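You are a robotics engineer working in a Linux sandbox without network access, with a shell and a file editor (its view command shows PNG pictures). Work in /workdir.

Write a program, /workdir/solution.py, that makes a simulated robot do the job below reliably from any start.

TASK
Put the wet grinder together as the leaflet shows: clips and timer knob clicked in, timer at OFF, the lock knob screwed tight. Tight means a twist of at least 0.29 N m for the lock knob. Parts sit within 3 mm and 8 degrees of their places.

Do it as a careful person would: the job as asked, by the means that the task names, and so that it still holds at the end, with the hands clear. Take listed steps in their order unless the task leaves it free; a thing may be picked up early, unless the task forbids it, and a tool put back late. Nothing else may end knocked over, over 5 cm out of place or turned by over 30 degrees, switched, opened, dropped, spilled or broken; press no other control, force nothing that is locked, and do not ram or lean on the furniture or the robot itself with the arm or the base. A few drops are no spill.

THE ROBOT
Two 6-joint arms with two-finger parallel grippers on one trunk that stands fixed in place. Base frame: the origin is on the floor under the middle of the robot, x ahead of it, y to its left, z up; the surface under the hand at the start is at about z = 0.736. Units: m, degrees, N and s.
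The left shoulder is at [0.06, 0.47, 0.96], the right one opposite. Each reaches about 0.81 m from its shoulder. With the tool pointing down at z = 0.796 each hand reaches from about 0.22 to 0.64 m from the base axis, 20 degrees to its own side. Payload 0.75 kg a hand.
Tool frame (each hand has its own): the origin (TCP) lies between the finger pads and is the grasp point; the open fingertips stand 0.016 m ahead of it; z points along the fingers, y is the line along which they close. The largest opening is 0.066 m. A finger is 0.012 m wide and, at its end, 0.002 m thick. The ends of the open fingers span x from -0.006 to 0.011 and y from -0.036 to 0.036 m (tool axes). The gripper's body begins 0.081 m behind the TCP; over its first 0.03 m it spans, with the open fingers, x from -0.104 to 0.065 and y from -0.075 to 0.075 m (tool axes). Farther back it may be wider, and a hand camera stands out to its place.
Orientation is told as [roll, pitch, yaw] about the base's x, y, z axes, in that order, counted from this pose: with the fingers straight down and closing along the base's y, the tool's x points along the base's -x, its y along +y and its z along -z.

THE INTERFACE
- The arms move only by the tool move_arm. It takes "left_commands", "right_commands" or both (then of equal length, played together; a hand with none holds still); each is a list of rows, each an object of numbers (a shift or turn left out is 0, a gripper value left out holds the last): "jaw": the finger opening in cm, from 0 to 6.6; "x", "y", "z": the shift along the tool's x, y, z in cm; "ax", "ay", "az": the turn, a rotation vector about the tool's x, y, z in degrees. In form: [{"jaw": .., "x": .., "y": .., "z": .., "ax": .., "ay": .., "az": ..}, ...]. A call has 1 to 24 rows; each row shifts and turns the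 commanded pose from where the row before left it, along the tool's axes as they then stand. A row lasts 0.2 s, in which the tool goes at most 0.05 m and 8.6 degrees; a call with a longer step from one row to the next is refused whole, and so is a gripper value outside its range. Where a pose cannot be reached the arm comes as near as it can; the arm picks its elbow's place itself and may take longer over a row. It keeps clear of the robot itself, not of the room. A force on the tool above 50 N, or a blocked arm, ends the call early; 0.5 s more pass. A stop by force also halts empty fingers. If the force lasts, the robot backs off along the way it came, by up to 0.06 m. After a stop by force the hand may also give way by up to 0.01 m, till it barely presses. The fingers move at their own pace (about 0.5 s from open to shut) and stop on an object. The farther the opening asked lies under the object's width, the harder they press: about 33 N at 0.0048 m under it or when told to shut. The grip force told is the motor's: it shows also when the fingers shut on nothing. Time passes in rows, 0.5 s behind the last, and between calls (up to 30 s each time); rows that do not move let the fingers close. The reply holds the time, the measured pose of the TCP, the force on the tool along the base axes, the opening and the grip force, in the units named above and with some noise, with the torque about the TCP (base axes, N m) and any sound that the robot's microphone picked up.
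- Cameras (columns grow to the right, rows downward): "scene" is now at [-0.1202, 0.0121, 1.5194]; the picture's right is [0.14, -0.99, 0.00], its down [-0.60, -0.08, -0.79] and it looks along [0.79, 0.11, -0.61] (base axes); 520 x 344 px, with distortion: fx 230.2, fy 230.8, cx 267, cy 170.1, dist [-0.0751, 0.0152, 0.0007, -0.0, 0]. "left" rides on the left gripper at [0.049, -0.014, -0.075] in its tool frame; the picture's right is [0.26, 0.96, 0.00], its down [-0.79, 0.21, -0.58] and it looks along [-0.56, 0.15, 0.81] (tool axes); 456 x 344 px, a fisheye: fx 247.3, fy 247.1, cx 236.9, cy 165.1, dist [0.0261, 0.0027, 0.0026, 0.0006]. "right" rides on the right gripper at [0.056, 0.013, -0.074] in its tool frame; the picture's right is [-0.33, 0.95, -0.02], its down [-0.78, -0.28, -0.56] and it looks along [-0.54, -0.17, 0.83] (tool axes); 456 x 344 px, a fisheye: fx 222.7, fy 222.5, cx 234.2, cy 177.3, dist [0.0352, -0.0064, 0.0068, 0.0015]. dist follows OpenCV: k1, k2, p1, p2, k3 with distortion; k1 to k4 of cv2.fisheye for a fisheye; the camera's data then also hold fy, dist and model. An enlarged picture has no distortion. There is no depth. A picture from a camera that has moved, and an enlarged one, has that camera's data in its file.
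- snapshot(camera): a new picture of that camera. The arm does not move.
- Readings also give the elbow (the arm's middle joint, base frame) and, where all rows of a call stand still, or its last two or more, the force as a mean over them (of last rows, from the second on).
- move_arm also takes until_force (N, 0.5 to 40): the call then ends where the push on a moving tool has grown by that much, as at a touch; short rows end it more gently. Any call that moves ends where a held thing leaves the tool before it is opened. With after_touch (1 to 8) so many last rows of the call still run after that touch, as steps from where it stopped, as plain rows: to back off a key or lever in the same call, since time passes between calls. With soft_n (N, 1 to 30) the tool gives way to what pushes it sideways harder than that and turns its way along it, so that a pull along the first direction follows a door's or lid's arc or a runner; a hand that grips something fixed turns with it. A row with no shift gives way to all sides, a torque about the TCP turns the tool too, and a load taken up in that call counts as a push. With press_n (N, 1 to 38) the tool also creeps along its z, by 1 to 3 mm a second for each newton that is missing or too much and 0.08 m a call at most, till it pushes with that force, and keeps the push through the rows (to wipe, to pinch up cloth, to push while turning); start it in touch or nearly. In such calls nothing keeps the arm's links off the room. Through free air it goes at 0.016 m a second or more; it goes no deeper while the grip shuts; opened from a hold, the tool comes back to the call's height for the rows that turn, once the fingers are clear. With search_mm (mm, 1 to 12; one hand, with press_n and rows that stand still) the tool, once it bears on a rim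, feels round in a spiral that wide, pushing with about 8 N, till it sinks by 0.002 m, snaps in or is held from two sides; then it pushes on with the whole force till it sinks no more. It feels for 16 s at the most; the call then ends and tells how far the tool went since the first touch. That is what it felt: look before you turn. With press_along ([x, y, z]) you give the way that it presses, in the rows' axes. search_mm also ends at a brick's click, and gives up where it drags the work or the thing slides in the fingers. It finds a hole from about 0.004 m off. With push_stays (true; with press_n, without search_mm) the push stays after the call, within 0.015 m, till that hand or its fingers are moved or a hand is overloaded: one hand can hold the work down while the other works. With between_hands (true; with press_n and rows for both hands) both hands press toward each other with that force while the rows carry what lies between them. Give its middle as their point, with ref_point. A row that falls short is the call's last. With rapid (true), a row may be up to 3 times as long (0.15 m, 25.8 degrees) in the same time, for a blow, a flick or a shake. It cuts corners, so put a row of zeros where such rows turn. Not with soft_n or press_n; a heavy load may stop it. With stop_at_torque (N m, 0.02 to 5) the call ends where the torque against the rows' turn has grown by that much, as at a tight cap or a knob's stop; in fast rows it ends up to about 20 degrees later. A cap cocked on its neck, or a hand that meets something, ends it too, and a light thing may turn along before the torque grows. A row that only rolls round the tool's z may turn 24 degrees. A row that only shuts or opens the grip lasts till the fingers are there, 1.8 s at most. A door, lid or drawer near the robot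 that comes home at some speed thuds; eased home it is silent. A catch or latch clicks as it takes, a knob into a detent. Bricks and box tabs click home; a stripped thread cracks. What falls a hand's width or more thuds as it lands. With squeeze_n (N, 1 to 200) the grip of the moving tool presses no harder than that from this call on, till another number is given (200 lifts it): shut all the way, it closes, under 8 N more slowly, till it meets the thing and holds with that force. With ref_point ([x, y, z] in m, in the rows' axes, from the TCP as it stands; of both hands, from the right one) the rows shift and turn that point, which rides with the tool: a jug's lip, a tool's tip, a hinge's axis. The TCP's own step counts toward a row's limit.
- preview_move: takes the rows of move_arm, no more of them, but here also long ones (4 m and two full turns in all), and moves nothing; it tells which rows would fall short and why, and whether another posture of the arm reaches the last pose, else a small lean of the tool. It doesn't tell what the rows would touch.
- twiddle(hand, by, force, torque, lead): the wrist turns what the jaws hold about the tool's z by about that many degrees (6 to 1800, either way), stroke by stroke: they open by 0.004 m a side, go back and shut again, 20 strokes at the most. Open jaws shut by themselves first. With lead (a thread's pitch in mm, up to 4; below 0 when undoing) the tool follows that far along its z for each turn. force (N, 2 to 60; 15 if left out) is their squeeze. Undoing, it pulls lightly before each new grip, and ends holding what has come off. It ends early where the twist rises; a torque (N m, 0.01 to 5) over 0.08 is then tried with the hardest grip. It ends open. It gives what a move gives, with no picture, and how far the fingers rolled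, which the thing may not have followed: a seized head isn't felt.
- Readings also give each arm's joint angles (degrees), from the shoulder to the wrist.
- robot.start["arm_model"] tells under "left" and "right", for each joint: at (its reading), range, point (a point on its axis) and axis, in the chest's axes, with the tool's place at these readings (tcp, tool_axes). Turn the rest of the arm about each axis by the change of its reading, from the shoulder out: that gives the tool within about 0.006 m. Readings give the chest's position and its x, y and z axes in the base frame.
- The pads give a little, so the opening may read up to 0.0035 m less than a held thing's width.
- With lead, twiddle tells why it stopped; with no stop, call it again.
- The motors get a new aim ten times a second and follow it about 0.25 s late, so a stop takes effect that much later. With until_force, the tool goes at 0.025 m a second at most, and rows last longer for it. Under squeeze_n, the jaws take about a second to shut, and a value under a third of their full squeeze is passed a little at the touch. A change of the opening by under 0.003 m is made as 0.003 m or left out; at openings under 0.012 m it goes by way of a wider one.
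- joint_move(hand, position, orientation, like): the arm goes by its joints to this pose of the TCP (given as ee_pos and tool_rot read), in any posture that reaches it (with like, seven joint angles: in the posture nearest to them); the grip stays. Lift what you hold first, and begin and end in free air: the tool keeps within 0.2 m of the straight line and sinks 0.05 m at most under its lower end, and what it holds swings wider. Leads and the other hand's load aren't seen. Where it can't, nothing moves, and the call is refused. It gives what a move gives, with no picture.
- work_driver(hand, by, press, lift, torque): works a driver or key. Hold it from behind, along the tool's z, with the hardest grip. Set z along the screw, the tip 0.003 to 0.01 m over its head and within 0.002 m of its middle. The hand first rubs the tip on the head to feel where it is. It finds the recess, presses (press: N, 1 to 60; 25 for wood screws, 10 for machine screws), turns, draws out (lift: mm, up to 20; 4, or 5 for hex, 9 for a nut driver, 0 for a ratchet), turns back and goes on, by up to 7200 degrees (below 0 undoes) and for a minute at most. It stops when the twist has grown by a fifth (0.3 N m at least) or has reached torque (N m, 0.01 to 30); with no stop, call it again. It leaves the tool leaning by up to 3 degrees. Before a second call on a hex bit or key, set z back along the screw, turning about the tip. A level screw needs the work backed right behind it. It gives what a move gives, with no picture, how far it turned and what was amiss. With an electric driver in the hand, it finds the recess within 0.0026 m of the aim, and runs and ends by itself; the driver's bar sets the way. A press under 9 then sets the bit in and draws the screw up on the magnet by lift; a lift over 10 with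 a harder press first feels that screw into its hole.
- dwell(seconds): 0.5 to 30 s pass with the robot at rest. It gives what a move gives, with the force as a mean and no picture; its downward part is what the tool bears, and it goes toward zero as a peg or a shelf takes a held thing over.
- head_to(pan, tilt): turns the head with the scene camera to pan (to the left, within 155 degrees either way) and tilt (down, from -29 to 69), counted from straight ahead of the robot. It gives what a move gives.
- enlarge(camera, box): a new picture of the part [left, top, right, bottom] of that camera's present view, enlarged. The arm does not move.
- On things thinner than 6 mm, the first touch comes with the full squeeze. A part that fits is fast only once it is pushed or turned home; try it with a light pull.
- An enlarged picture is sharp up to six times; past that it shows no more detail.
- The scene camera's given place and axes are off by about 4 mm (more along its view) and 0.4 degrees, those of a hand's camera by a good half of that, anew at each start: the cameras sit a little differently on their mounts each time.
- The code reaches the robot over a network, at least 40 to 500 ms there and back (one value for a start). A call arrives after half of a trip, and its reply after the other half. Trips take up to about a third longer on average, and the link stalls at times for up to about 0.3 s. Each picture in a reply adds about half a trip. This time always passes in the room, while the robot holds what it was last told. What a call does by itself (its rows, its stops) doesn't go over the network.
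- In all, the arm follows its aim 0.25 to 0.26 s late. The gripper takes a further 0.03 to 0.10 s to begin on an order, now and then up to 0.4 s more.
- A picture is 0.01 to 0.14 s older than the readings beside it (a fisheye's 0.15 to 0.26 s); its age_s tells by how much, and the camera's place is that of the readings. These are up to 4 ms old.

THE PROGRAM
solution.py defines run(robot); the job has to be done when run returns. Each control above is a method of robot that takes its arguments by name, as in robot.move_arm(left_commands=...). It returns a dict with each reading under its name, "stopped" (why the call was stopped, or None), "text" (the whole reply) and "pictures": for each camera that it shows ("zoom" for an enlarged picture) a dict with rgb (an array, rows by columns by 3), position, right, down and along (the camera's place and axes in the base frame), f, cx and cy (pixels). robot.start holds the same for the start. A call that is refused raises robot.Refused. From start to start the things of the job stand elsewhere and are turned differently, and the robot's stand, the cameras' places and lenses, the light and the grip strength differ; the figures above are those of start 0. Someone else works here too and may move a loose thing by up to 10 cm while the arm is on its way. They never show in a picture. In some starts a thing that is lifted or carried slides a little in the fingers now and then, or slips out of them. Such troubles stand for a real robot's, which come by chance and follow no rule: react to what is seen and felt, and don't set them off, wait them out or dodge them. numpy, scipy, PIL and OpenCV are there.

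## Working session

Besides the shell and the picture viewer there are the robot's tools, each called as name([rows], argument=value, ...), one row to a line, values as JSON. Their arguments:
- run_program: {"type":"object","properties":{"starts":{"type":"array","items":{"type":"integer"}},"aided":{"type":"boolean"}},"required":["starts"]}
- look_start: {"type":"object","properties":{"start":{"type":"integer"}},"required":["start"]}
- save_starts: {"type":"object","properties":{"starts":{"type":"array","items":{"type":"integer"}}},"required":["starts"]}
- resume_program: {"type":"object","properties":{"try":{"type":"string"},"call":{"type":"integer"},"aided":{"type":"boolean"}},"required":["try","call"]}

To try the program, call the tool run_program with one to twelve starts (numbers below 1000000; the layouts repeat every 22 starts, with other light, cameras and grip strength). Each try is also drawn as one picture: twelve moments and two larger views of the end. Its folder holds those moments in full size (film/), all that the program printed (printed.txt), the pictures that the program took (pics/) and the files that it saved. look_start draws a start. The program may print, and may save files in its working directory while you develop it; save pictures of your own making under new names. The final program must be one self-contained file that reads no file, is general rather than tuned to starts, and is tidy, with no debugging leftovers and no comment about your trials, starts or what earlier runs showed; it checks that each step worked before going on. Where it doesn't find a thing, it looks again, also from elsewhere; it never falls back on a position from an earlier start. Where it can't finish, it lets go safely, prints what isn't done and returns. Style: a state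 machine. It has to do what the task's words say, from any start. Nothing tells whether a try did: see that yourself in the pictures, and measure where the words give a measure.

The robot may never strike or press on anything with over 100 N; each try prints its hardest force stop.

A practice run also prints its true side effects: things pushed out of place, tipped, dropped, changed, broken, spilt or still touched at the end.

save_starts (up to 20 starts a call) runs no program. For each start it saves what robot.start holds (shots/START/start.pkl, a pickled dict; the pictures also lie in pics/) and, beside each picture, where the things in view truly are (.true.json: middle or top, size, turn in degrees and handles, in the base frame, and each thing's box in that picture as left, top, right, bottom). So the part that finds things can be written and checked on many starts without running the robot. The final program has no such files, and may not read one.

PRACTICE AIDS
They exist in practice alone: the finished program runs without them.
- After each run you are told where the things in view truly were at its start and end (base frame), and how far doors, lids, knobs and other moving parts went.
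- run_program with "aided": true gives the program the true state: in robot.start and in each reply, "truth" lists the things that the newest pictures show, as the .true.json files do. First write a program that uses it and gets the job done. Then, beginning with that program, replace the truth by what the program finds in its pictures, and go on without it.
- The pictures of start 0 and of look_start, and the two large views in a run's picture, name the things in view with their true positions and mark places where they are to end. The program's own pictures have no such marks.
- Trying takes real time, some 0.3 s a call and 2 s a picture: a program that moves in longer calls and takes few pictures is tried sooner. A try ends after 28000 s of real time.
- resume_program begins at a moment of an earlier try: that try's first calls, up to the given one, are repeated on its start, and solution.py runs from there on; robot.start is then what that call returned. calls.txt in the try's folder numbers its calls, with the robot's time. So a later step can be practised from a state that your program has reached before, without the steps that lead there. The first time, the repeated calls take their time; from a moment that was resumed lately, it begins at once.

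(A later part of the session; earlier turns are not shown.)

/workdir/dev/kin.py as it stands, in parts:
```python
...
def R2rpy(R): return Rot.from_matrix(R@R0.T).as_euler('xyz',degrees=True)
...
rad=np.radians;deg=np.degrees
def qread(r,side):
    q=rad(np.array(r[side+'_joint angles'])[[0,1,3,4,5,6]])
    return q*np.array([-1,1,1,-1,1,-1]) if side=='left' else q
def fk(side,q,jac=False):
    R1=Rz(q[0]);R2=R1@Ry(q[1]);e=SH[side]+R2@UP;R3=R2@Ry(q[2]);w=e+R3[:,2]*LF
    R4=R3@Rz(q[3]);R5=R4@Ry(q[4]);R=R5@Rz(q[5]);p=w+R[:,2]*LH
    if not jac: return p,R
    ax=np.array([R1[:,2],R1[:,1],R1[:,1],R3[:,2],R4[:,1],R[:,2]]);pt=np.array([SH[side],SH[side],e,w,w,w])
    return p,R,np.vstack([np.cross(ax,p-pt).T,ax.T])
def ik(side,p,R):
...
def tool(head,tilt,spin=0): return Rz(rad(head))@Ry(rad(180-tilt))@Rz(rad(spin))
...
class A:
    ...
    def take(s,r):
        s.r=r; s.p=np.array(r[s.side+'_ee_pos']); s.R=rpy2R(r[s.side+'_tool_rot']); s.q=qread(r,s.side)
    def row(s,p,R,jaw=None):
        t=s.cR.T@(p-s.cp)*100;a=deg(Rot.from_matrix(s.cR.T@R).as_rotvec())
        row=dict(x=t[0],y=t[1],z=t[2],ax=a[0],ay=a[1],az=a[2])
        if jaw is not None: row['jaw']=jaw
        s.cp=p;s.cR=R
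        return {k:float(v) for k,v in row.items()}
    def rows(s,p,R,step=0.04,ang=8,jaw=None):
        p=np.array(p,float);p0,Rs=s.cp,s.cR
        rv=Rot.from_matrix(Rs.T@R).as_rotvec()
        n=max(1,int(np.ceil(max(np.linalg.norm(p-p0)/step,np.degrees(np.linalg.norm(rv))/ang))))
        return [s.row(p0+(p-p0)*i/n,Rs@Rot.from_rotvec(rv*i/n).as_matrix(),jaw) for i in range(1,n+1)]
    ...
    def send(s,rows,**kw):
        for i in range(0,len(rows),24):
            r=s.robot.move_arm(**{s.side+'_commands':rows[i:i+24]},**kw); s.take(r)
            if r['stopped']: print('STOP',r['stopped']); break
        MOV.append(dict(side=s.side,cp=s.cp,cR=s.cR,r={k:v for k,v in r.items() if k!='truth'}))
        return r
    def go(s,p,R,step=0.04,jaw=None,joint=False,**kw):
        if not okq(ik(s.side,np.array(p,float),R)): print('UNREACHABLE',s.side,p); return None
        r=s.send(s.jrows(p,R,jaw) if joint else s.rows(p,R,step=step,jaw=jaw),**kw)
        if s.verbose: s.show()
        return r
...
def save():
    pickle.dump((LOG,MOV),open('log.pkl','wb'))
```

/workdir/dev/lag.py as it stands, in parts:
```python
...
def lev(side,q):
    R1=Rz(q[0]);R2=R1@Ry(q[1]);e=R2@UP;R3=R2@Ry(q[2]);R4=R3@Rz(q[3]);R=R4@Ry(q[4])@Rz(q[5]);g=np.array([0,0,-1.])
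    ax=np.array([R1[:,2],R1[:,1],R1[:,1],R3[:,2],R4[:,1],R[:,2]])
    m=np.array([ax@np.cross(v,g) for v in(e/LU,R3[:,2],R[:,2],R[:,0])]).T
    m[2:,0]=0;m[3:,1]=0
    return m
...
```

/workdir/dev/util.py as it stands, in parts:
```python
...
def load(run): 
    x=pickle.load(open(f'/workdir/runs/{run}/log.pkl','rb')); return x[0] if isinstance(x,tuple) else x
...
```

```bash
cd /workdir && cat dev/e6.py | cut -c1-220; cat > /tmp/t3.py <<'E'
import sys;sys.path.insert(0,'dev')
from kin import *
np.set_printoptions(suppress=True,linewidth=200,precision=2)
x=pickle.load(open(f'runs/011_start6/log.pkl','rb'))
side='right'
M=[m for m in x[1] if m['side']==side]
for i,(a,b) in enumerate(zip(M,M[1:])):
    qc=ik(side,b['cp'],b['cR']);q=qread(b['r'],side);q0=qread(a['r'],side)
    if i%4==2: print(i,deg(q-qc),deg(q-q0).round(1),deg(q).round())
x=pickle.load(open(f'runs/009_start1/log.pkl','rb'))
M=[m for m in x[1] if m['side']==side]
for i,(a,b) in enumerate(zip(M,M[1:40])):
    qc=ik(side,b['cp'],b['cR']);qa=ik(side,a['cp'],a['cR']);q=qread(b['r'],side);q0=qread(a['r'],side)
    print(i,deg(q-qc),deg(q-q0).round(1),deg(qc-qa).round(1))
E
python /tmp/t3.py
```

```text
def run(robot):
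    L=A(robot,'left');R=A(robot,'right');L.verbose=R.verbose=False
    L.go([0.3,0.4,1.08],tool(0,0),joint=True)
    p0=np.array([0.44,-0.08,0.98]);T=tool(48,25);q0=ik('right',p0,T)
    R.go(p0,T,joint=True)
    ks=list(range(0,20))+list(range(20,-20,-1))+list(range(-20,20))+list(range(20,0,-1))
    ks=ks+[-.2*i for i in range(30)]+[-6+4*i for i in range(8)]+[26-4*i for i in range(14)]
    for k in ks:
        R.go(*fk('right',q0+rad(np.array([.1,.2,-.2,.15,.15,.15]))*k))
    save()
2 [-0.48 -1.28  0.4   0.23  0.68 -0.53] [  1.6  17.2   4.4  -1.  -20.9  -3.8] [ 14.  17. 102.   7.  56. -65.]
6 [ 0.11 -1.57  0.81  0.18  0.6  -0.64] [ -0.5  12.    4.7  -1.4 -18.8   4.3] [ 26.  10. 104.  -2.  60.  -5.]
10 [ 0.34 -0.89 -0.    0.24  0.46 -0.44] [ -0.5  12.    3.1  -3.3 -15.9   7.7] [ 54.   2. 114. -22.  52. 116.]
14 [-0.08 -1.36  0.21 -0.06  0.95 -0.25] [-1.3  8.  -0.1  2.3 -6.4 -1.1] [ 26.  -4. 109.   6.  71.  10.]
18 [ 0.06 -0.94  0.01  0.1   0.84 -0.35] [ -0.9  20.    7.2  -1.9 -26.7   2.1] [ 27.  14. 111.  -3.  44.   5.]
22 [ 0.04 -1.22  0.27  0.08  0.78 -0.39] [ -1.3   9.7   5.8   2.6 -18.9  -0.4] [ 15. -15. 128.  14.  49. -22.]
26 [-0.12 -0.52  1.34  0.07  0.51 -0.54] [ -0.4  15.6 -13.9   0.8  -4.3  -2.3] [  10.   28.   72.   26.   56. -121.]
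30 [-0.22 -0.95  0.18 -0.12  1.01  0.05] [  1.8  19.7   0.8   4.3 -23.8  -6.4] [23. 26. 96. 24. 37.  7.]
34 [ 0.34 -0.06  0.07  0.15  0.78 -0.2 ] [ -0.4  15.5  -1.5  -0.3 -13.8   0.3] [ 15.  25.  82.   1.  71. -73.]
38 [-0.17 -0.85  1.33 -0.05  0.32 -0.26] [ 0.6  7.7 -5.4  1.8 -5.3  1.2] [40.  8. 92. -2. 70. 72.]
42 [-0.07 -1.12  2.03  0.44  0.11 -0.4 ] [  0.1  19.   -5.2  -6.  -14.    6.3] [ 36.  30.  82. -23.  39. 104.]
46 [ 0.27 -0.67  1.01 -0.3   0.22 -0.11] [  1.8   9.2 -13.1   0.6   1.2   1.6] [ 48.   8.  91.  18.  54. -98.]
50 [-0.14 -0.49  0.86 -0.35  0.7  -0.04] [ -0.1  17.2  -6.2   3.6 -11.   -4.7] [  20.   28.   80.   29.   55. -103.]
54 [ 0.15 -1.3   1.75  0.27 -0.02 -0.26] [ 3.3  8.2 -3.2 -1.  -8.2  0.1] [  29.    2.  107.   27.   55. -117.]
58 [-0.16 -0.86  1.01  0.1   0.06 -0.26] [ 1.3  9.9 -9.4  0.8  2.2  0.9] [21.  5. 92.  2. 85. -4.]
62 [-0.43 -1.21  0.36  0.84  0.81 -0.75] [  0.8  15.4   4.3  -0.1 -20.9  -2.1] [ 22.   0. 123.   1.  25. -40.]
66 [ 0.42 -1.27  1.08  0.18  0.7  -0.24] [ -1.2  13.3   0.   -0.2 -11.8   4.3] [ 38.   2. 111.  -3.  49.  56.]
70 [-0.28 -1.05  0.13  0.24  0.81 -0.47] [  1.4  18.7   4.1   4.6 -18.6  -7.8] [  17.   11.  112.   24.   44. -100.]
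74 [ 0.55 -0.69  1.38 -0.05 -0.13  0.04] [ -1.1  12.7 -17.    0.    5.1   1.1] [47. 21. 70. -2. 81. 47.]
78 [-0.1  -1.32  1.71 -0.    0.28  0.01] [ 0.3  6.9 -4.5  2.8 -2.2 -1.8] [ 15.   4.  97.  15.  71. -22.]
82 [ 0.13 -1.31  1.06 -0.19  1.09  0.23] [ 0.2  7.7 -2.8  2.4 -4.  -2.8] [ 28.   3. 101.   6.  75.   9.]
86 [ 0.25 -0.91  0.56  0.45  0.26 -0.01] [ -0.4  18.2   7.3  -1.1 -24.1   0.1] [ 30.  19. 102.  -2.  59.  98.]
90 [-0.07 -1.53  1.27  0.65  0.64 -0.33] [-0.6  8.8 -3.7 -0.5 -3.4 -1.9] [ 50.  -6. 115. -25.  53. 116.]
94 [ 0.09 -1.42  0.37 -0.52  0.49  0.53] [  0.8  16.5  10.4  14.4 -24.8 -15. ] [   4.   -7.  136.   44.   39. -148.]
98 [-0.11 -1.49  0.42  0.53  0.87 -0.61] [  0.1  12.9   6.   -2.3 -18.2   2.5] [ 36.   3. 113.  -6.  62.  93.]
102 [ 0.06 -0.31  0.4  -0.32  0.83 -0.12] [  0.   18.   -0.4   4.8 -15.5  -5.2] [ 17.  15. 104.  32.  48. -96.]
106 [-0.23 -0.98 -0.62 -0.25  1.38  0.04] [  2.5  14.    8.6   2.2 -25.5  -3.9] [ 40.   5. 115.   8.  54. -80.]
110 [-0.54 -0.67 -0.09  0.32  0.98 -0.73] [  0.4  15.    2.8   1.8 -18.8   0.4] [ 23.   4. 112.   0.  46. -20.]
114 [ 0.17 -1.19  2.1   0.29 -0.5   0.04] [ -0.5  16.6 -21.1  -1.1   6.7   0.4] [ 41.  35.  51. -11.  84.  89.]
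118 [ 0.15 -1.34  1.66 -0.24  0.36  0.18] [ 0.2  9.8 -5.5  1.  -7.  -2.1] [ 29.   7. 100.  21.  50. -76.]
122 [-0.37  1.08 -0.91  0.3   0.53 -0.67] [-0.1 -0.1  0.1 -0.1  0.1  0.2] [  9. -30. 114.   0.  97.   8.]
0 [ 0.17 -0.23  1.04 -0.29  0.57  0.33] [ 0.1  0.2 -0.2  0.  -0.1 -0.1] [0. 0. 0. 0. 0. 0.]
1 [ 0.27 -0.33  1.04 -0.44  0.42  0.18] [ 0.2  0.1 -0.2  0.   0.   0. ] [ 0.1  0.2 -0.2  0.1  0.1  0.2]
2 [ 0.17 -0.33  1.04 -0.49  0.27  0.03] [ 0.   0.2 -0.2  0.1  0.   0. ] [ 0.1  0.2 -0.2  0.2  0.2  0.1]
3 [ 0.17 -0.43  1.14 -0.64  0.12 -0.02] [ 0.1  0.1 -0.1  0.   0.   0.1] [ 0.1  0.2 -0.2  0.2  0.2  0.1]
4 [ 0.27 -0.43  1.24 -0.69 -0.03  0.53] [ 0.2  0.2 -0.1  0.1  0.   0.7] [ 0.1  0.2 -0.2  0.2  0.2  0.2]
5 [ 0.27 -0.63  1.44 -0.64 -0.18  0.28] [ 0.1  0.   0.   0.2  0.  -0.1] [ 0.1  0.2 -0.2  0.1  0.1  0.2]
6 [ 0.17 -0.33  1.04 -0.19  0.17  0.13] [ 0.   0.5 -0.6  0.6  0.5  0. ] [ 0.1  0.2 -0.2  0.1  0.2  0.2]
7 [ 0.07 -0.43  1.24 -0.34  0.02 -0.02] [0.  0.1 0.  0.  0.  0. ] [ 0.1  0.2 -0.2  0.2  0.1  0.1]
8 [ 0.17 -0.43  1.34 -0.39 -0.13 -0.07] [ 0.2  0.2 -0.1  0.1  0.   0.1] [ 0.1  0.2 -0.2  0.1  0.1  0.1]
9 [ 0.27 -0.43  1.34 -0.54 -0.28  0.18] [ 0.2  0.2 -0.2  0.   0.   0.4] [ 0.1  0.2 -0.2  0.1  0.1  0.1]
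10 [ 0.27 -0.63  1.54 -0.59 -0.43  0.33] [0.1 0.  0.  0.1 0.  0.3] [ 0.1  0.2 -0.2  0.2  0.2  0.2]
11 [ 0.17 -0.23  0.74 -0.54  0.52  0.08] [ 0.   0.6 -1.   0.2  1.1 -0.1] [ 0.1  0.2 -0.2  0.1  0.2  0.2]
12 [ 0.17 -0.43  0.94 -0.49  0.27 -0.07] [ 0.1  0.   0.   0.2 -0.1  0. ] [ 0.1  0.2 -0.2  0.2  0.2  0.1]
13 [ 0.27 -0.53  1.14 -0.64  0.12 -0.02] [0.2 0.1 0.  0.  0.  0.2] [ 0.1  0.2 -0.2  0.1  0.1  0.2]
14 [ 0.17 -0.53  1.14 -0.49  0.17  0.23] [ 0.   0.2 -0.2  0.3  0.2  0.4] [ 0.1  0.2 -0.2  0.2  0.2  0.1]
15 [ 0.17 -0.53  1.24 -0.44  0.02  0.08] [ 0.1  0.2 -0.1  0.2  0.   0. ] [ 0.1  0.2 -0.2  0.2  0.1  0.2]
16 [ 0.17 -0.63  1.44 -0.59 -0.13  0.13] [0.1 0.1 0.  0.  0.  0.2] [ 0.1  0.2 -0.2  0.1  0.1  0.2]
17 [ 0.17 -0.43  1.14 -0.24  0.12 -0.02] [ 0.1  0.4 -0.5  0.5  0.4  0. ] [ 0.1  0.2 -0.2  0.2  0.2  0.1]
18 [ 0.17 -0.33  1.14 -0.29  0.07 -0.17] [ 0.1  0.3 -0.2  0.1  0.1  0. ] [ 0.1  0.2 -0.2  0.2  0.1  0.1]
19 [ 0.17 -0.43  1.24 -0.44 -0.08 -0.12] [ 0.1  0.1 -0.1  0.   0.   0.2] [ 0.1  0.2 -0.2  0.1  0.1  0.2]
20 [ 0.17 -0.23  0.94 -0.29  0.07  0.13] [ 0.1  0.4 -0.5  0.3  0.3  0.4] [ 0.1  0.2 -0.2  0.2  0.2  0.2]
21 [ 0.27 -0.03  0.74 -0.14  0.32  0.28] [0.  0.  0.  0.  0.1 0. ] [-0.1 -0.2  0.2 -0.1 -0.2 -0.1]
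22 [0.37 0.17 0.54 0.01 0.47 0.43] [0. 0. 0. 0. 0. 0.] [-0.1 -0.2  0.2 -0.1 -0.1 -0.2]
23 [0.47 0.37 0.34 0.06 0.22 0.18] [ 0.   0.   0.  -0.1 -0.4 -0.4] [-0.1 -0.2  0.2 -0.2 -0.1 -0.2]
24 [0.37 0.57 0.14 0.21 0.37 0.13] [-0.2  0.   0.   0.   0.  -0.2] [-0.1 -0.2  0.2 -0.1 -0.2 -0.1]
25 [ 0.47  0.77  0.04 -0.44  0.62  0.28] [ 0.   0.   0.1 -0.8  0.1  0. ] [-0.1 -0.2  0.2 -0.2 -0.1 -0.1]
26 [ 0.47  0.97 -0.16 -0.29  0.77  0.43] [-0.1  0.   0.   0.   0.   0. ] [-0.1 -0.2  0.2 -0.1 -0.1 -0.2]
27 [ 0.47  1.17  0.34 -0.14  0.22  0.38] [-0.1  0.   0.7  0.  -0.7 -0.2] [-0.1 -0.2  0.2 -0.2 -0.1 -0.1]
28 [ 0.37  1.37  0.34 -0.29  0.27  0.43] [-0.2  0.   0.2 -0.3 -0.1 -0.1] [-0.1 -0.2  0.2 -0.1 -0.2 -0.2]
29 [ 0.47  1.57  0.34 -0.24  0.42  0.58] [ 0.   0.   0.2 -0.1  0.   0. ] [-0.1 -0.2  0.2 -0.2 -0.1 -0.1]
30 [ 0.37  1.77  0.14 -0.09  0.57  0.53] [-0.2  0.   0.   0.   0.  -0.2] [-0.1 -0.2  0.2 -0.1 -0.2 -0.2]
31 [ 0.37  1.97 -0.06 -0.04  0.82  0.18] [-0.1  0.   0.  -0.1  0.1 -0.5] [-0.1 -0.2  0.2 -0.2 -0.1 -0.1]
32 [ 0.37  1.77  0.34 -0.19  0.17  0.33] [-0.1 -0.4  0.6 -0.3 -0.8  0. ] [-0.1 -0.2  0.2 -0.2 -0.1 -0.1]
33 [ 0.37  1.67  0.34 -0.04  0.32  0.38] [-0.1 -0.3  0.2  0.   0.  -0.1] [-0.1 -0.2  0.2 -0.1 -0.2 -0.2]
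34 [0.27 1.87 0.14 0.11 0.47 0.33] [-0.2  0.   0.   0.   0.  -0.2] [-0.1 -0.2  0.2 -0.2 -0.1 -0.1]
35 [ 0.37  1.77  0.14 -0.54  0.52  0.48] [ 0.  -0.3  0.2 -0.8 -0.1  0. ] [-0.1 -0.2  0.2 -0.2 -0.2 -0.2]
36 [ 0.47  1.87  0.14 -0.29  0.47  0.63] [ 0.  -0.1  0.2  0.1 -0.2  0. ] [-0.1 -0.2  0.2 -0.1 -0.2 -0.2]
37 [ 0.47  1.97  0.04 -0.14  0.62  0.68] [-0.1 -0.1  0.1  0.   0.  -0.1] [-0.1 -0.2  0.2 -0.2 -0.1 -0.2]
38 [0.37 1.87 0.14 0.01 0.27 0.13] [-0.2 -0.3  0.3  0.  -0.5 -0.7] [-0.1 -0.2  0.2 -0.2 -0.2 -0.1]
```

```bash
cd /workdir && cat > dev/lag2.py <<'E'
exec(open('dev/lag.py').read().split('for run in')[0])
for run in['011_start6','006_start0','007_start0','008_start0','009_start1']:
    x=pickle.load(open(f'runs/{run}/log.pkl','rb'))
    for side in('right','left'):
        M=[m for m in x[1] if m['side']==side];D=[]
        for a,b in zip(M,M[1:]):
            qc=ik(side,b['cp'],b['cR']);q=qread(b['r'],side);q0=qread(a['r'],side)
            if b['r']['stopped']: break
            if qc is None: continue
            J=fk(side,q,True)[2]
            D.append((deg(q-qc),deg(q-q0),lev(side,q),J.T@np.r_[b['r'][side+'_contact_force'],b['r'][side+'_moment']]))
        if len(D)<15: continue
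        E,V,Lv,TQ=[np.array(z) for z in zip(*D)];print(run,side,len(D))
        tau=Lv@np.array([6.1,3.7,.7,-.08])
        for j in range(6):
            X=np.c_[E[:,j],E[:,j]*0+1,tau[:,j]];c=np.linalg.solve(X.T@X+1e-3*np.eye(3),X.T@TQ[:,j]);r=TQ[:,j]-X@c
            k=np.abs(V[:,j])>.25;s=np.sign(V[k,j]);X=np.c_[s*0+1,tau[k,j],-s,-s*abs(tau[k,j])];c2=np.linalg.solve(X.T@X+1e-1*np.eye(4),X.T@TQ[k,j])
            print('  q',j+1,c,'K=%.0f rms %.3f of %.3f'%(c[0]*57.3,r.std(),TQ[:,j].std()),'| friction',c2,'rms %.3f'%(TQ[k,j]-X@c2).std())
E
python dev/lag2.py; grep -i -A3 preview runs/00[2-9]*/printed.txt | head -20 | cut -c1-400
```

```text
011_start6 right 126
  q 1 [ 0.21 -0.02  0.  ] K=12 rms 0.557 of 0.560 | friction [-0.06  0.    0.08  0.  ] rms 0.555
  q 2 [ 0.36  0.5  -0.04] K=21 rms 1.272 of 1.338 | friction [ 0.25  0.    1.07 -0.13] rms 1.271
  q 3 [ 3.97  1.7  -0.84] K=228 rms 2.353 of 3.619 | friction [ 3.61 -0.96 -4.67  2.21] rms 1.198
  q 4 [ 0.12 -0.01  0.03] K=7 rms 0.284 of 0.287 | friction [0.01 0.13 0.04 0.14] rms 0.289
  q 5 [ 0.2   0.18 -0.32] K=11 rms 2.317 of 2.319 | friction [ 0.37 -1.16  0.43  0.33] rms 2.266
  q 6 [-0.01 -0.    0.2 ] K=-0 rms 0.041 of 0.041 | friction [-0.    0.09 -0.   -0.11] rms 0.039
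011_start6 left 62
  q 1 [0.06 0.02 0.  ] K=3 rms 0.494 of 0.494 | friction [0.02 0.   0.08 0.  ] rms 0.448
  q 2 [-0.1  -0.65  0.19] K=-6 rms 1.500 of 1.554 | friction [-1.62  0.26  3.37 -0.58] rms 1.294
  q 3 [ 3.09 -1.87  0.74] K=177 rms 3.203 of 4.214 | friction [ 4.11 -1.03 -3.48  2.06] rms 1.210
  q 4 [-0.02  0.04 -0.17] K=-1 rms 0.244 of 0.246 | friction [ 0.05 -0.21  0.08 -0.32] rms 0.263
  q 5 [-1.39  1.4   0.43] K=-80 rms 2.765 of 2.856 | friction [ 0.55 -1.45 -1.1  -0.3 ] rms 2.644
  q 6 [-0.03  0.01 -0.36] K=-1 rms 0.038 of 0.040 | friction [ 0.01 -0.05  0.01 -0.08] rms 0.041
006_start0 right 60
  q 1 [ 0.79 -0.13  0.  ] K=45 rms 0.339 of 0.378 | friction [0.08 0.   0.2  0.  ] rms 0.235
  q 2 [ 1.32  0.82 -0.09] K=76 rms 1.242 of 1.518 | friction [-2.09  0.21  2.03 -0.38] rms 0.326
  q 3 [ 4.29 -0.77 -0.12] K=246 rms 1.885 of 2.627 | friction [-2.06  0.62  1.1   0.51] rms 0.956
  q 4 [0.21 0.05 1.79] K=12 rms 0.180 of 0.197 | friction [ 0.02  0.    0.16 -0.01] rms 0.093
  q 5 [ 2.97 -1.9   2.6 ] K=170 rms 1.199 of 1.601 | friction [-0.13  1.73  1.3  -1.75] rms 1.235
  q 6 [ 0.11 -0.03 -0.69] K=6 rms 0.083 of 0.094 | friction [ 0.01 -0.03  0.07  0.  ] rms 0.055
007_start0 right 47
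  q 1 [ 1.65 -0.34  0.  ] K=95 rms 0.372 of 0.436 | friction [0.17 0.   0.17 0.  ] rms 0.000
  q 2 [ 0.2  -9.95  1.07] K=11 rms 2.651 of 2.658 | friction [-0.14 -0.    0.14  0.  ] rms 2.577
  q 3 [ 6.34 26.23 -6.31] K=364 rms 2.691 of 4.427 | friction [-0.8   0.38  0.93  0.88] rms 0.995
  q 4 [0.06 0.05 1.38] K=4 rms 0.108 of 0.109 | friction [0. 0. 0. 0.] rms nan
  q 5 [ -6.47 -19.54  70.53] K=-371 rms 1.831 of 2.725 | friction [ 0.4   0.72 -1.72 -0.61] rms 0.743
  q 6 [-0.06  0.02  0.1 ] K=-4 rms 0.030 of 0.031 | friction [ 0.  0.  0. -0.] rms 0.035
008_start0 right 21
  q 1 [ 2.54 -0.46  0.  ] K=146 rms 0.370 of 0.443 | friction [-0.35  0.    0.35  0.  ] rms 0.000
  q 2 [  0.84 -87.38   9.88] K=48 rms 2.554 of 2.831 | friction [-0.06 -0.23  0.06  0.08] rms 0.520
  q 3 [ 5.34 -3.64  0.01] K=306 rms 2.678 of 4.365 | friction [-0.3   0.11  0.55  0.95] rms 1.398
  q 4 [ 0.48  0.05 -1.4 ] K=28 rms 0.083 of 0.091 | friction [0. 0. 0. 0.] rms nan
  q 5 [ -4.56 -13.85  39.03] K=-261 rms 1.812 of 2.805 | friction [ 0.01  0.86 -1.92  0.14] rms 1.035
  q 6 [-0.04  0.   -0.02] K=-2 rms 0.031 of 0.031 | friction [ 0.01 -0.   -0.01 -0.  ] rms 0.004
009_start1 right 172
  q 1 [ 0.67 -0.12  0.  ] K=38 rms 0.333 of 0.344 | friction [0.04 0.   0.08 0.  ] rms 0.275
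  q 2 [-0.72 20.91 -2.67] K=-42 rms 0.964 of 1.278 | friction [-0.02  0.11  0.1  -0.18] rms 0.363
  q 3 [   7.53 -128.42   31.42] K=432 rms 2.068 of 4.948 | friction [-0.01  0.04  0.57  1.26] rms 0.712
  q 4 [0.46 0.13 2.13] K=26 rms 0.148 of 0.184 | friction [-0.02 -0.    0.15  0.2 ] rms 0.105
  q 5 [-6.68 -2.44 11.92] K=-383 rms 2.310 of 3.136 | friction [ 0.28 -1.09 -3.23 -0.19] rms 0.601
  q 6 [ 0.11 -0.02 -1.39] K=6 rms 0.053 of 0.060 | friction [ 0.   -0.01  0.07  0.01] rms 0.035
numpy/_core/_methods.py:222: RuntimeWarning: Degrees of freedom <= 0 for slice
  ret = _var(a, axis=axis, dtype=dtype, out=out, ddof=ddof,
numpy/_core/_methods.py:180: RuntimeWarning: invalid value encountered in divide
  arrmean = um.true_divide(arrmean, div, out=arrmean,
numpy/_core/_methods.py:214: RuntimeWarning: invalid value encountered in scalar divide
  ret = ret.dtype.type(ret / rcount)
```

```bash
cd /workdir && cat > dev/e9.py <<'E'
def run(robot):
    import os
    print(os.getcwd(),os.path.exists('/workdir/dev/par.json'))
    L=A(robot,'left');R=A(robot,'right');L.verbose=False
    print(robot.preview_move(right_commands=[{'z':0.0}]))
    def jm(a,p,O,**kw):
        r=robot.joint_move(hand=a.side,position=[float(x) for x in p],orientation=[float(x) for x in R2rpy(O)],**kw);a.take(r);a.cp=np.array(p,float);a.cR=O;return r
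    def e(a,tag): print(tag,'t',a.r['time_s'],deg(a.q-ik(a.side,a.cp,a.cR)).round(2),((a.p-a.cp)*1e3).round(1),deg(Rot.from_matrix(a.R@a.cR.T).as_rotvec()).round(1),a.r[a.side+'_contact_force'])
    print(jm(L,[0.25,0.47,1.08],tool(0,0))['text']);e(L,'jm')
    L.send([{'z':0}]);e(L,'zero');L.send([{'z':0.001}]);e(L,'tiny')
    p0=np.array([0.44,-0.15,1.0]);T=tool(40,20)
    jm(R,p0,T);e(R,'jm')
    for k in range(3): R.send([{'z':0}]);e(R,'zero')
    for k in range(10): R.send([{'z':0.001}]);e(R,'tiny')
    for k in range(10): R.send([{'z':0.02*(-1)**k}]);e(R,'.2mm')
    for k in range(10): R.send([{'z':0.02*(-1)**k},{'z':0},{'z':0}]);e(R,'.2mm+still')
    for k in range(8): R.send([{'z':0.02*(-1)**j} for j in range(8)]);e(R,'dither')
    for k in range(6):
        R.send(R.rows(p0+[0,.1,0],T)+R.rows(p0+[0,0,.05],T)+R.rows(p0,T));e(R,'loop');R.take(robot.dwell(seconds=1));e(R,' dwell')
    q0=ik('right',p0,T);q1=rad([35,10,135,5,-45,0])
    for qa,qb in((q0,q1),(q1,q0)):
        R.send([R.row(*fk('right',qa+(qb-qa)*i/14)) for i in range(1,15)]);print('sing',deg(R.q),deg(qb).round(1),R.r['time_s'])
    B=[t for t in robot.start['truth'] if 'base' in t['name']][0];c=np.array(B['centre']);top=B['foot_top_z'][0]+.085
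    p=np.array([c[0]-.05,c[1]-.07,top]);T=tool(deg(np.arctan2(p[1]+.47,p[0]-.06)),15)
    R.go(p+[-.02,-.02,.1],T,joint=True,jaw=0);R.go(p+[0,0,.035],T);R.go(p+[0,0,.012],T,step=.005);e(R,'touch')
    for f in(10,30):
        r=R.send([{'z':0}]*12,press_n=f,press_along=[float(x) for x in T.T@[0,0,-1]]);print(r['text']);e(R,'press')
        R.take(robot.dwell(seconds=1));e(R,'after');print(robot.preview_move(right_commands=[{'z':0.0}])['text'])
    for k in range(1,7): R.go(p+[0,0,.012-.01*k],T,step=.005);e(R,'down')
    R.go(p+[0,0,.06],T);e(R,'up')
    save()
E
cat dev/kin.py dev/e9.py > solution.py
```

```text
(no output)
```

run_program(starts=[6], aided=true)

```text
start 6: the program ran to its end; ended at 119 s after 76 calls; force stops 1, the hardest at 50 N; side effects: none; picture: runs/012_start6/film.png
truly, at the start (base frame, m): grinder motor base middle [0.469, 0.034, 0.851], turned -97.0 degrees; drive coupling middle [0.359, -0.156, 0.76], turned -79.0 degrees; grinder drum middle [0.37, 0.333, 0.797], turned -3.0 degrees; seal collar middle [0.354, -0.204, 0.759], turned -84.0 degrees; roller cradle middle [0.626, -0.222, 0.786], turned 87.0 degrees; roller stone middle [0.517, -0.18, 0.781], turned 85.0 degrees; batter wiper middle [0.591, -0.354, 0.775], turned -31.0 degrees; roller stone middle [0.512, -0.263, 0.782], turned 73.0 degrees; batter wiper middle [0.514, -0.352, 0.775], turned -151.0 degrees; pressure sleeve middle [0.52, 0.407, 0.763], turned -145.0 degrees; thrust washer middle [0.353, -0.278, 0.759], turned -29.0 degrees; drum cover middle [0.617, 0.299, 0.765], turned 138.0 degrees; axle clip middle [0.437, -0.161, 0.759], turned -45.0 degrees; axle clip middle [0.442, -0.289, 0.759], turned -41.0 degrees; lock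 knob middle [0.344, -0.393, 0.768], turned -172.0 degrees; timer knob middle [0.414, -0.326, 0.766], turned -5.0 degrees
truly, at the end (base frame, m): grinder motor base middle [0.489, 0.06, 0.851], turned -97.0 degrees; drive coupling middle [0.359, -0.156, 0.76], turned -79.0 degrees; grinder drum middle [0.37, 0.333, 0.797], turned -3.0 degrees; seal collar middle [0.354, -0.204, 0.759], turned -84.0 degrees; roller cradle middle [0.626, -0.222, 0.786], turned 87.0 degrees; roller stone middle [0.517, -0.18, 0.781], turned 85.0 degrees; batter wiper middle [0.591, -0.354, 0.775], turned -31.0 degrees; roller stone middle [0.512, -0.263, 0.782], turned 73.0 degrees; batter wiper middle [0.514, -0.352, 0.775], turned -151.0 degrees; pressure sleeve middle [0.52, 0.407, 0.763], turned -145.0 degrees; thrust washer middle [0.353, -0.278, 0.759], turned -29.0 degrees; drum cover middle [0.617, 0.299, 0.765], turned 138.0 degrees; axle clip middle [0.437, -0.161, 0.759], turned -45.0 degrees; axle clip middle [0.442, -0.289, 0.759], turned -41.0 degrees; lock knob middle [0.344, -0.393, 0.768], turned -172.0 degrees; timer knob middle [0.414, -0.326, 0.766], turned -5.0 degrees
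t_tool_rot: [-0.1, -19.5, 50.3]
right_contact_force: [-4.3, -5.7, 35.1]
right_mean force: [-1.85, -2.87, 28.04]
right_moment: [-0.53, 0.37, 0.04]
right_gripper_width: 0.0
right_grip_force: 25.1
right_joint angles: [50.3, 39.5, 0.0, 74.6, -0.1, 46.4, 0.0]
right_elbow: [0.2108, -0.288, 1.1539]
right joints allow a turn about the tool's z of: [170.0, -170.0]
chest position: [-0.0005, -0.0, 0.9599]
chest axes: [[1.0, 0.0, 0.0006], [0.0, 1.0, 0.0002], [-0.0006, -0.0002, 1.0]]
head pan, tilt: [12.9, 53.4]
press t 107.1 [-0.1   0.06  0.47 -0.1  -5.03  0.  ] [ 9.8 10.1  1.8] [ 3.4 -2.9 -0.1] [-4.3, -5.7, 35.1]
after t 108.9 [-0.1   0.06  0.47 -0.1  -5.03  0.  ] [ 9.8 10.2  1.8] [ 3.4 -2.9 -0.1] [-4.1, -6.3, 35.6]
every row is in reach
r t 110.6 [ 0.419 -0.036  0.831] err [12.2 13.  12.1] [ 4.3 -3.6 -0.1] F [-10.4, -13.0, 41.0] M [-0.51, 0.39, 0.03] w 0.0 24.4
down t 110.6 [-0.1  -0.7   0.09 -0.1  -4.99  0.  ] [12.2 13.  12.1] [ 4.3 -3.6 -0.1] [-10.4, -13.0, 41.0]
STOP stopped in row 3 (right hand): the force on the tool passed its limit at 50 N (the readings are from after the stop); the commanded pose is now the measured one
r t 112.2 [ 0.419 -0.036  0.821] err [15.6 15.1 22.2] [ 5.2 -4.3 -0.3] F [1.4, 2.0, -1.0] M [0.25, -0.31, 0.03] w 0.0 0.1
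down t 112.2 [-0.3  -1.51 -0.32  0.   -4.87 -0.  ] [15.6 15.1 22.2] [ 5.2 -4.3 -0.3] [1.4, 2.0, -1.0]
r t 113.6 [ 0.419 -0.036  0.811] err [15.8 16.6 32.3] [ 5.5 -4.5 -0.3] F [-5.8, -7.7, 4.8] M [-0.36, 0.27, 0.02] w 0.0 0.1
down t 113.6 [-0.2  -2.35 -0.66  0.1  -3.99 -0.  ] [15.8 16.6 32.3] [ 5.5 -4.5 -0.3] [-5.8, -7.7, 4.8]
r t 114.9 [ 0.419 -0.036  0.801] err [17.3 19.  42.2] [ 6.1 -5.  -0.3] F [-11.0, -13.6, 12.6] M [-0.53, 0.32, 0.04] w 0.0 0.1
down t 114.9 [-0.2  -3.23 -1.03  0.1  -3.64 -0.  ] [17.3 19.  42.2] [ 6.1 -5.  -0.3] [-11.0, -13.6, 12.6]
r t 116.3 [ 0.419 -0.036  0.791] err [20.6 23.  52. ] [ 7.1 -5.8 -0.2] F [-11.2, -13.9, 17.4] M [-0.44, 0.31, 0.01] w 0.0 0.0
down t 116.3 [-0.2  -3.85 -1.53  0.2  -3.82 -0.1 ] [20.6 23.  52. ] [ 7.1 -5.8 -0.2] [-11.2, -13.9, 17.4]
r t 117.7 [ 0.419 -0.036  0.781] err [23.5 26.3 62.2] [ 8.  -6.5 -0.2] F [-9.6, -11.4, 22.5] M [-0.42, 0.32, -0.01] w 0.0 0.0
down t 117.7 [-0.2  -4.6  -1.86  0.2  -3.84 -0.1 ] [23.5 26.3 62.2] [ 8.  -6.5 -0.2] [-9.6, -11.4, 22.5]
r t 119.1 [ 0.419 -0.036  0.889] err [7.9 6.7 4.6] [ 3.8 -3.  -0.2] F [0.4, -0.7, -7.6] M [0.25, -0.23, -0.01] w 0.0 0.0
up t 119.1 [-0.2  -1.21  2.22  0.2  -5.71 -0.2 ] [7.9 6.7 4.6] [ 3.8 -3.  -0.2] [0.4, -0.7, -7.6]
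```

```bash
cd /workdir; grep -v '^left_\|^right_\|^chest\|^head\|joints allow\|^time' runs/012_start6/printed.txt | head -72 | cut -c1-420
```

```text
/workdir/runs/012_start6 True
{'stopped': None, 'text': 'every row is in reach', 'every row is in reach': '', 'truth': [{'name': 'grinder motor base', 'centre': [0.469, 0.034, 0.851], 'size': [0.237, 0.27, 0.214], 'yaw': -97.0, 'tilt': 0, 'foot_top_z': [0.744, 0.957]}, {'name': 'drive coupling', 'centre': [0.359, -0.156, 0.76], 'size': [0.051, 0.049, 0.011], 'yaw': -79.0, 'tilt': 0, 'foot_top_z': [0.754, 0.766]}, {'name': 'grinder drum', 'centre'
jm t 2.4 [-0.2   1.13 -0.2  -0.1  -0.13 -0.  ] [ 3.3 -1.  -2.8] [-0.1  0.7 -0.2] [9.3, -1.2, 5.3]
zero t 3.4 [-0.2   1.03 -0.1  -0.1  -0.13  0.1 ] [ 2.9 -0.8 -3.1] [-0.1  0.8 -0.2] [10.6, -1.0, 4.5]
tiny t 4.4 [-0.2   1.03 -0.1  -0.1  -0.13  0.1 ] [ 2.9 -0.8 -3.1] [-0.1  0.8 -0.2] [10.0, -2.4, 5.5]
jm t 6.1 [ 0.28  0.08 -0.   -0.25  0.42  0.57] [-2.3  0.8 -1.1] [-0.3  0.3 -0.2] [1.6, 1.4, 6.4]
zero t 7.1 [ 0.18  0.08  0.1  -0.25  0.32  0.37] [-1.6  0.3 -1.5] [-0.3  0.2 -0.2] [0.3, 2.5, 6.9]
zero t 8.1 [ 0.18  0.08  0.1  -0.25  0.32  0.37] [-1.6  0.3 -1.5] [-0.3  0.2 -0.2] [1.0, 1.8, 6.5]
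zero t 9.0 [ 0.18  0.08  0.1  -0.25  0.32  0.37] [-1.6  0.3 -1.5] [-0.3  0.2 -0.2] [1.5, 1.4, 7.1]
tiny t 10.1 [ 0.18  0.08  0.1  -0.25  0.32  0.37] [-1.6  0.3 -1.5] [-0.3  0.2 -0.2] [0.4, 1.2, 6.7]
tiny t 11.0 [ 0.18  0.08  0.1  -0.25  0.32  0.37] [-1.6  0.3 -1.5] [-0.3  0.2 -0.2] [0.9, 1.8, 7.0]
tiny t 12.0 [ 0.18  0.08  0.1  -0.25  0.32  0.37] [-1.6  0.3 -1.5] [-0.3  0.2 -0.2] [0.8, 1.1, 6.6]
tiny t 13.0 [ 0.18  0.08  0.1  -0.25  0.32  0.37] [-1.6  0.3 -1.5] [-0.3  0.2 -0.2] [0.4, 0.8, 6.5]
tiny t 14.0 [ 0.18  0.08  0.1  -0.25  0.32  0.37] [-1.6  0.3 -1.5] [-0.3  0.2 -0.2] [0.9, 2.1, 6.5]
tiny t 15.0 [ 0.18  0.08  0.1  -0.25  0.32  0.37] [-1.6  0.3 -1.5] [-0.3  0.2 -0.2] [0.7, 1.1, 6.3]
tiny t 16.0 [ 0.18  0.08  0.1  -0.25  0.32  0.37] [-1.6  0.3 -1.5] [-0.3  0.2 -0.2] [0.3, 1.6, 6.1]
tiny t 17.0 [ 0.18  0.08  0.1  -0.25  0.32  0.37] [-1.6  0.3 -1.6] [-0.3  0.2 -0.2] [0.2, 1.5, 6.1]
tiny t 18.0 [ 0.18  0.08  0.1  -0.25  0.32  0.37] [-1.6  0.3 -1.6] [-0.3  0.2 -0.2] [0.7, 1.8, 6.2]
tiny t 18.9 [ 0.18  0.08  0.1  -0.25  0.32  0.37] [-1.6  0.3 -1.6] [-0.3  0.2 -0.2] [0.6, 1.6, 6.9]
.2mm t 19.9 [ 0.18  0.08  0.1  -0.25  0.32  0.37] [-1.6  0.3 -1.6] [-0.3  0.2 -0.2] [0.1, 1.8, 7.0]
.2mm t 20.9 [ 0.18  0.08  0.1  -0.25  0.32  0.37] [-1.6  0.3 -1.6] [-0.3  0.2 -0.2] [1.2, 0.8, 6.6]
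.2mm t 21.9 [ 0.18  0.08  0.3  -0.25  0.12  0.37] [-2.1  0.  -3.1] [-0.4  0.3 -0.2] [1.0, 1.2, 5.8]
.2mm t 22.9 [ 0.18  0.08  0.3  -0.25  0.12  0.37] [-2.1 -0.2 -3.2] [-0.4  0.3 -0.1] [1.7, 1.8, 5.4]
.2mm t 23.9 [ 0.18  0.08  0.3  -0.25  0.12  0.37] [-2.  -0.1 -3.4] [-0.4  0.3 -0.1] [-4.1, -3.2, 2.6]
.2mm t 24.9 [ 0.18  0.08  0.3  -0.25  0.12  0.37] [-2.  -0.1 -3.4] [-0.4  0.3 -0.1] [-3.5, -2.1, 2.7]
.2mm t 25.8 [ 0.08  0.18  0.3  -0.25  0.12  0.27] [-1.3 -1.  -4. ] [-0.5  0.3 -0.2] [-5.3, -3.3, 1.2]
.2mm t 26.8 [ 0.08  0.18  0.3  -0.25  0.12  0.27] [-1.2 -1.  -4. ] [-0.5  0.3 -0.2] [-4.0, -2.2, 2.3]
.2mm t 27.8 [ 0.08  0.18  0.3  -0.25  0.12  0.27] [-1.2 -1.  -4. ] [-0.5  0.3 -0.2] [-3.0, -3.0, 2.6]
.2mm t 28.8 [ 0.08  0.18  0.3  -0.25  0.12  0.27] [-1.2 -1.  -4. ] [-0.5  0.3 -0.2] [-3.5, -2.4, 3.0]
.2mm+still t 30.2 [ 0.08  0.18  0.3  -0.25  0.12  0.27] [-1.2 -1.  -4. ] [-0.5  0.3 -0.2] [-3.4, -2.7, 2.4]
.2mm+still t 31.5 [ 0.08  0.18  0.3  -0.25  0.12  0.27] [-1.2 -1.  -4. ] [-0.5  0.3 -0.2] [-0.4, -0.2, 4.1]
.2mm+still t 32.9 [ 0.08  0.18  0.3  -0.25  0.12  0.27] [-1.2 -1.  -4. ] [-0.5  0.3 -0.2] [-0.2, -1.0, 4.1]
.2mm+still t 34.3 [ 0.08  0.18  0.3  -0.25  0.12  0.27] [-1.2 -1.  -4. ] [-0.5  0.3 -0.2] [0.2, -0.1, 4.7]
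.2mm+still t 35.8 [ 0.08  0.18  0.3  -0.25  0.12  0.27] [-1.2 -1.  -4. ] [-0.5  0.3 -0.2] [0.3, -1.3, 4.5]
.2mm+still t 37.2 [ 0.08  0.18  0.3  -0.25  0.12  0.27] [-1.2 -1.  -4.1] [-0.5  0.3 -0.2] [-0.8, -0.7, 3.7]
.2mm+still t 38.7 [ 0.08  0.28  0.3  -0.25  0.12  0.27] [-1.1 -0.9 -5.1] [-0.6  0.4 -0.2] [-7.9, -7.4, 0.0]
.2mm+still t 40.0 [ 0.08  0.28  0.3  -0.25  0.12  0.27] [-1.1 -0.9 -5.1] [-0.6  0.4 -0.2] [-5.9, -4.4, 0.2]
.2mm+still t 41.4 [ 0.08  0.28  0.3  -0.25  0.12  0.27] [-1.1 -0.9 -5.1] [-0.6  0.4 -0.2] [-5.6, -4.6, 1.0]
.2mm+still t 42.8 [ 0.08  0.28  0.3  -0.25  0.12  0.27] [-1.1 -0.9 -5.1] [-0.6  0.4 -0.2] [0.1, -0.8, 2.9]
dither t 45.2 [ 0.08  0.28  0.3  -0.25  0.12  0.27] [-1.  -0.8 -5. ] [-0.6  0.4 -0.2] [1.0, 1.9, 3.6]
dither t 47.6 [ 0.08  0.28  0.3  -0.25  0.12  0.27] [-1.  -0.8 -5. ] [-0.6  0.4 -0.2] [-5.9, -5.3, 0.0]
dither t 49.9 [ 0.08  0.28  0.3  -0.25  0.12  0.27] [-1.  -0.8 -5. ] [-0.6  0.4 -0.2] [-6.1, -6.1, -0.1]
dither t 52.3 [ 0.08  0.28  0.3  -0.25  0.12  0.27] [-1.  -0.8 -5. ] [-0.6  0.4 -0.2] [0.3, 0.2, 5.1]
dither t 54.7 [ 0.08  0.28  0.3  -0.25  0.12  0.27] [-1.  -0.8 -5. ] [-0.6  0.4 -0.2] [-0.8, -1.5, 2.8]
dither t 57.1 [ 0.08  0.28  0.3  -0.25  0.12  0.27] [-1.  -0.8 -5. ] [-0.6  0.4 -0.2] [-6.5, -5.5, -0.6]
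dither t 59.5 [ 0.08  0.28  0.3  -0.25  0.12  0.27] [-1.  -0.8 -5. ] [-0.6  0.4 -0.2] [-3.9, -3.2, 1.7]
dither t 61.9 [ 0.08  0.28  0.3  -0.25  0.12  0.27] [-1.  -0.8 -5. ] [-0.6  0.4 -0.2] [-2.0, -1.7, 2.7]
loop t 64.2 [-0.22  1.68 -0.3   0.05  0.62 -0.33] [  1.5  -1.4 -13.2] [-1.2  1.5  0. ] [10.1, 8.3, 3.0]
 dwell t 66.0 [-0.22  1.68 -0.2   0.05  0.52 -0.33] [  1.3  -1.5 -13.5] [-1.2  1.5  0. ] [11.0, 8.6, 3.4]
loop t 68.6 [-0.02  1.88 -0.3   0.05  0.42 -0.13] [  1.3   0.4 -14.8] [-1.3  1.5 -0. ] [12.4, 8.9, 2.7]
 dwell t 70.4 [-0.02  1.88 -0.1   0.05  0.32 -0.13] [  0.6   0.  -16.4] [-1.3  1.6 -0. ] [11.5, 8.4, 2.7]
loop t 72.8 [ 0.18  1.58  0.1  -0.05  0.42  0.17] [ -1.4   0.8 -14.4] [-1.3  1.5 -0. ] [9.8, 9.9, 4.0]
 dwell t 74.5 [ 0.18  1.58  0.3  -0.05  0.22  0.17] [ -1.7   0.4 -15.9] [-1.3  1.5 -0. ] [11.2, 9.9, 4.7]
loop t 76.9 [ 0.18  2.28 -0.8  -0.05  0.92  0.17] [  0.4   1.9 -15.8] [-1.5  1.8 -0. ] [13.5, 11.4, 2.3]
 dwell t 78.7 [ 0.18  2.28 -0.6  -0.05  0.72  0.17] [  0.4   1.9 -16.7] [-1.5  1.8 -0. ] [12.5, 12.2, 2.8]
loop t 81.0 [ 0.18  2.38  0.1  -0.05  0.02  0.17] [ -0.7   1.4 -21.7] [-1.6  1.9 -0. ] [12.4, 12.4, 2.1]
 dwell t 82.8 [ 0.18  2.38  0.3  -0.05 -0.18  0.17] [ -0.7   1.3 -22.6] [-1.6  1.9 -0. ] [12.9, 11.7, 1.3]
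loop t 85.2 [ 0.18  1.48 -0.   -0.05  0.72  0.17] [ -2.   -0.1 -13.9] [-1.4  1.7  0. ] [11.4, 10.9, 3.6]
 dwell t 87.0 [ 0.18  1.48  0.2  -0.05  0.52  0.17] [ -2.2  -0.1 -14.8] [-1.4  1.7  0. ] [12.5, 9.8, 3.9]
sing [ 35.3  12.2 134.8   5.1 -44.2  -0.3] [ 35.  10. 135.   5. -45.   0.] 90.6
sing [40.2 14.2 85.9  0.1 60.6  0.1] [40.1 14.4 84.8 -0.  60.8  0.1] 94.2
r t 95.7 [ 0.399 -0.056  0.929] err [-1.7 -7.5 -5.6] [-0.9  0.8 -0.1] F [-9.8, -13.9, -0.3] M [-0.3, 0.34, 0.0] w 0.0 24.2
r t 97.0 [ 0.419 -0.036  0.864] err [-2.3 -5.4 -8. ] [-1.   0.7 -0.1] F [-11.3, -12.7, 1.8] M [-0.26, 0.27, -0.04] w 0.0 24.5
r t 98.7 [ 0.419 -0.036  0.841] err [ 0.8 -1.1  1.7] [-0.2 -0.1 -0.2] F [7.1, 6.3, 14.1] M [-0.47, 0.45, 0.01] w 0.0 24.7
touch t 98.7 [-0.1  -0.14 -0.23 -0.2   0.47  0.1 ] [ 0.8 -1.1  1.7] [-0.2 -0.1 -0.2] [7.1, 6.3, 14.1]
press t 101.9 [-0.1  -0.24  0.07 -0.2   0.17  0.1 ] [ 0.8 -1.1  1.7] [-0.1 -0.1 -0.2] [4.7, 5.0, 14.6]
after t 103.7 [-0.1  -0.24  0.07 -0.2   0.17  0.1 ] [ 0.8 -1.1  1.7] [-0.1 -0.1 -0.2] [4.7, 6.3, 14.0]
every row is in reach
press t 107.1 [-0.1   0.06  0.47 -0.1  -5.03  0.  ] [ 9.8 10.1  1.8] [ 3.4 -2.9 -0.1] [-4.3, -5.7, 35.1]
after t 108.9 [-0.1   0.06  0.47 -0.1  -5.03  0.  ] [ 9.8 10.2  1.8] [ 3.4 -2.9 -0.1] [-4.1, -6.3, 35.6]
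every row is in reach
r t 110.6 [ 0.419 -0.036  0.831] err [12.2 13.  12.1] [ 4.3 -3.6 -0.1] F [-10.4, -13.0, 41.0] M [-0.51, 0.39, 0.03] w 0.0 24.4
```

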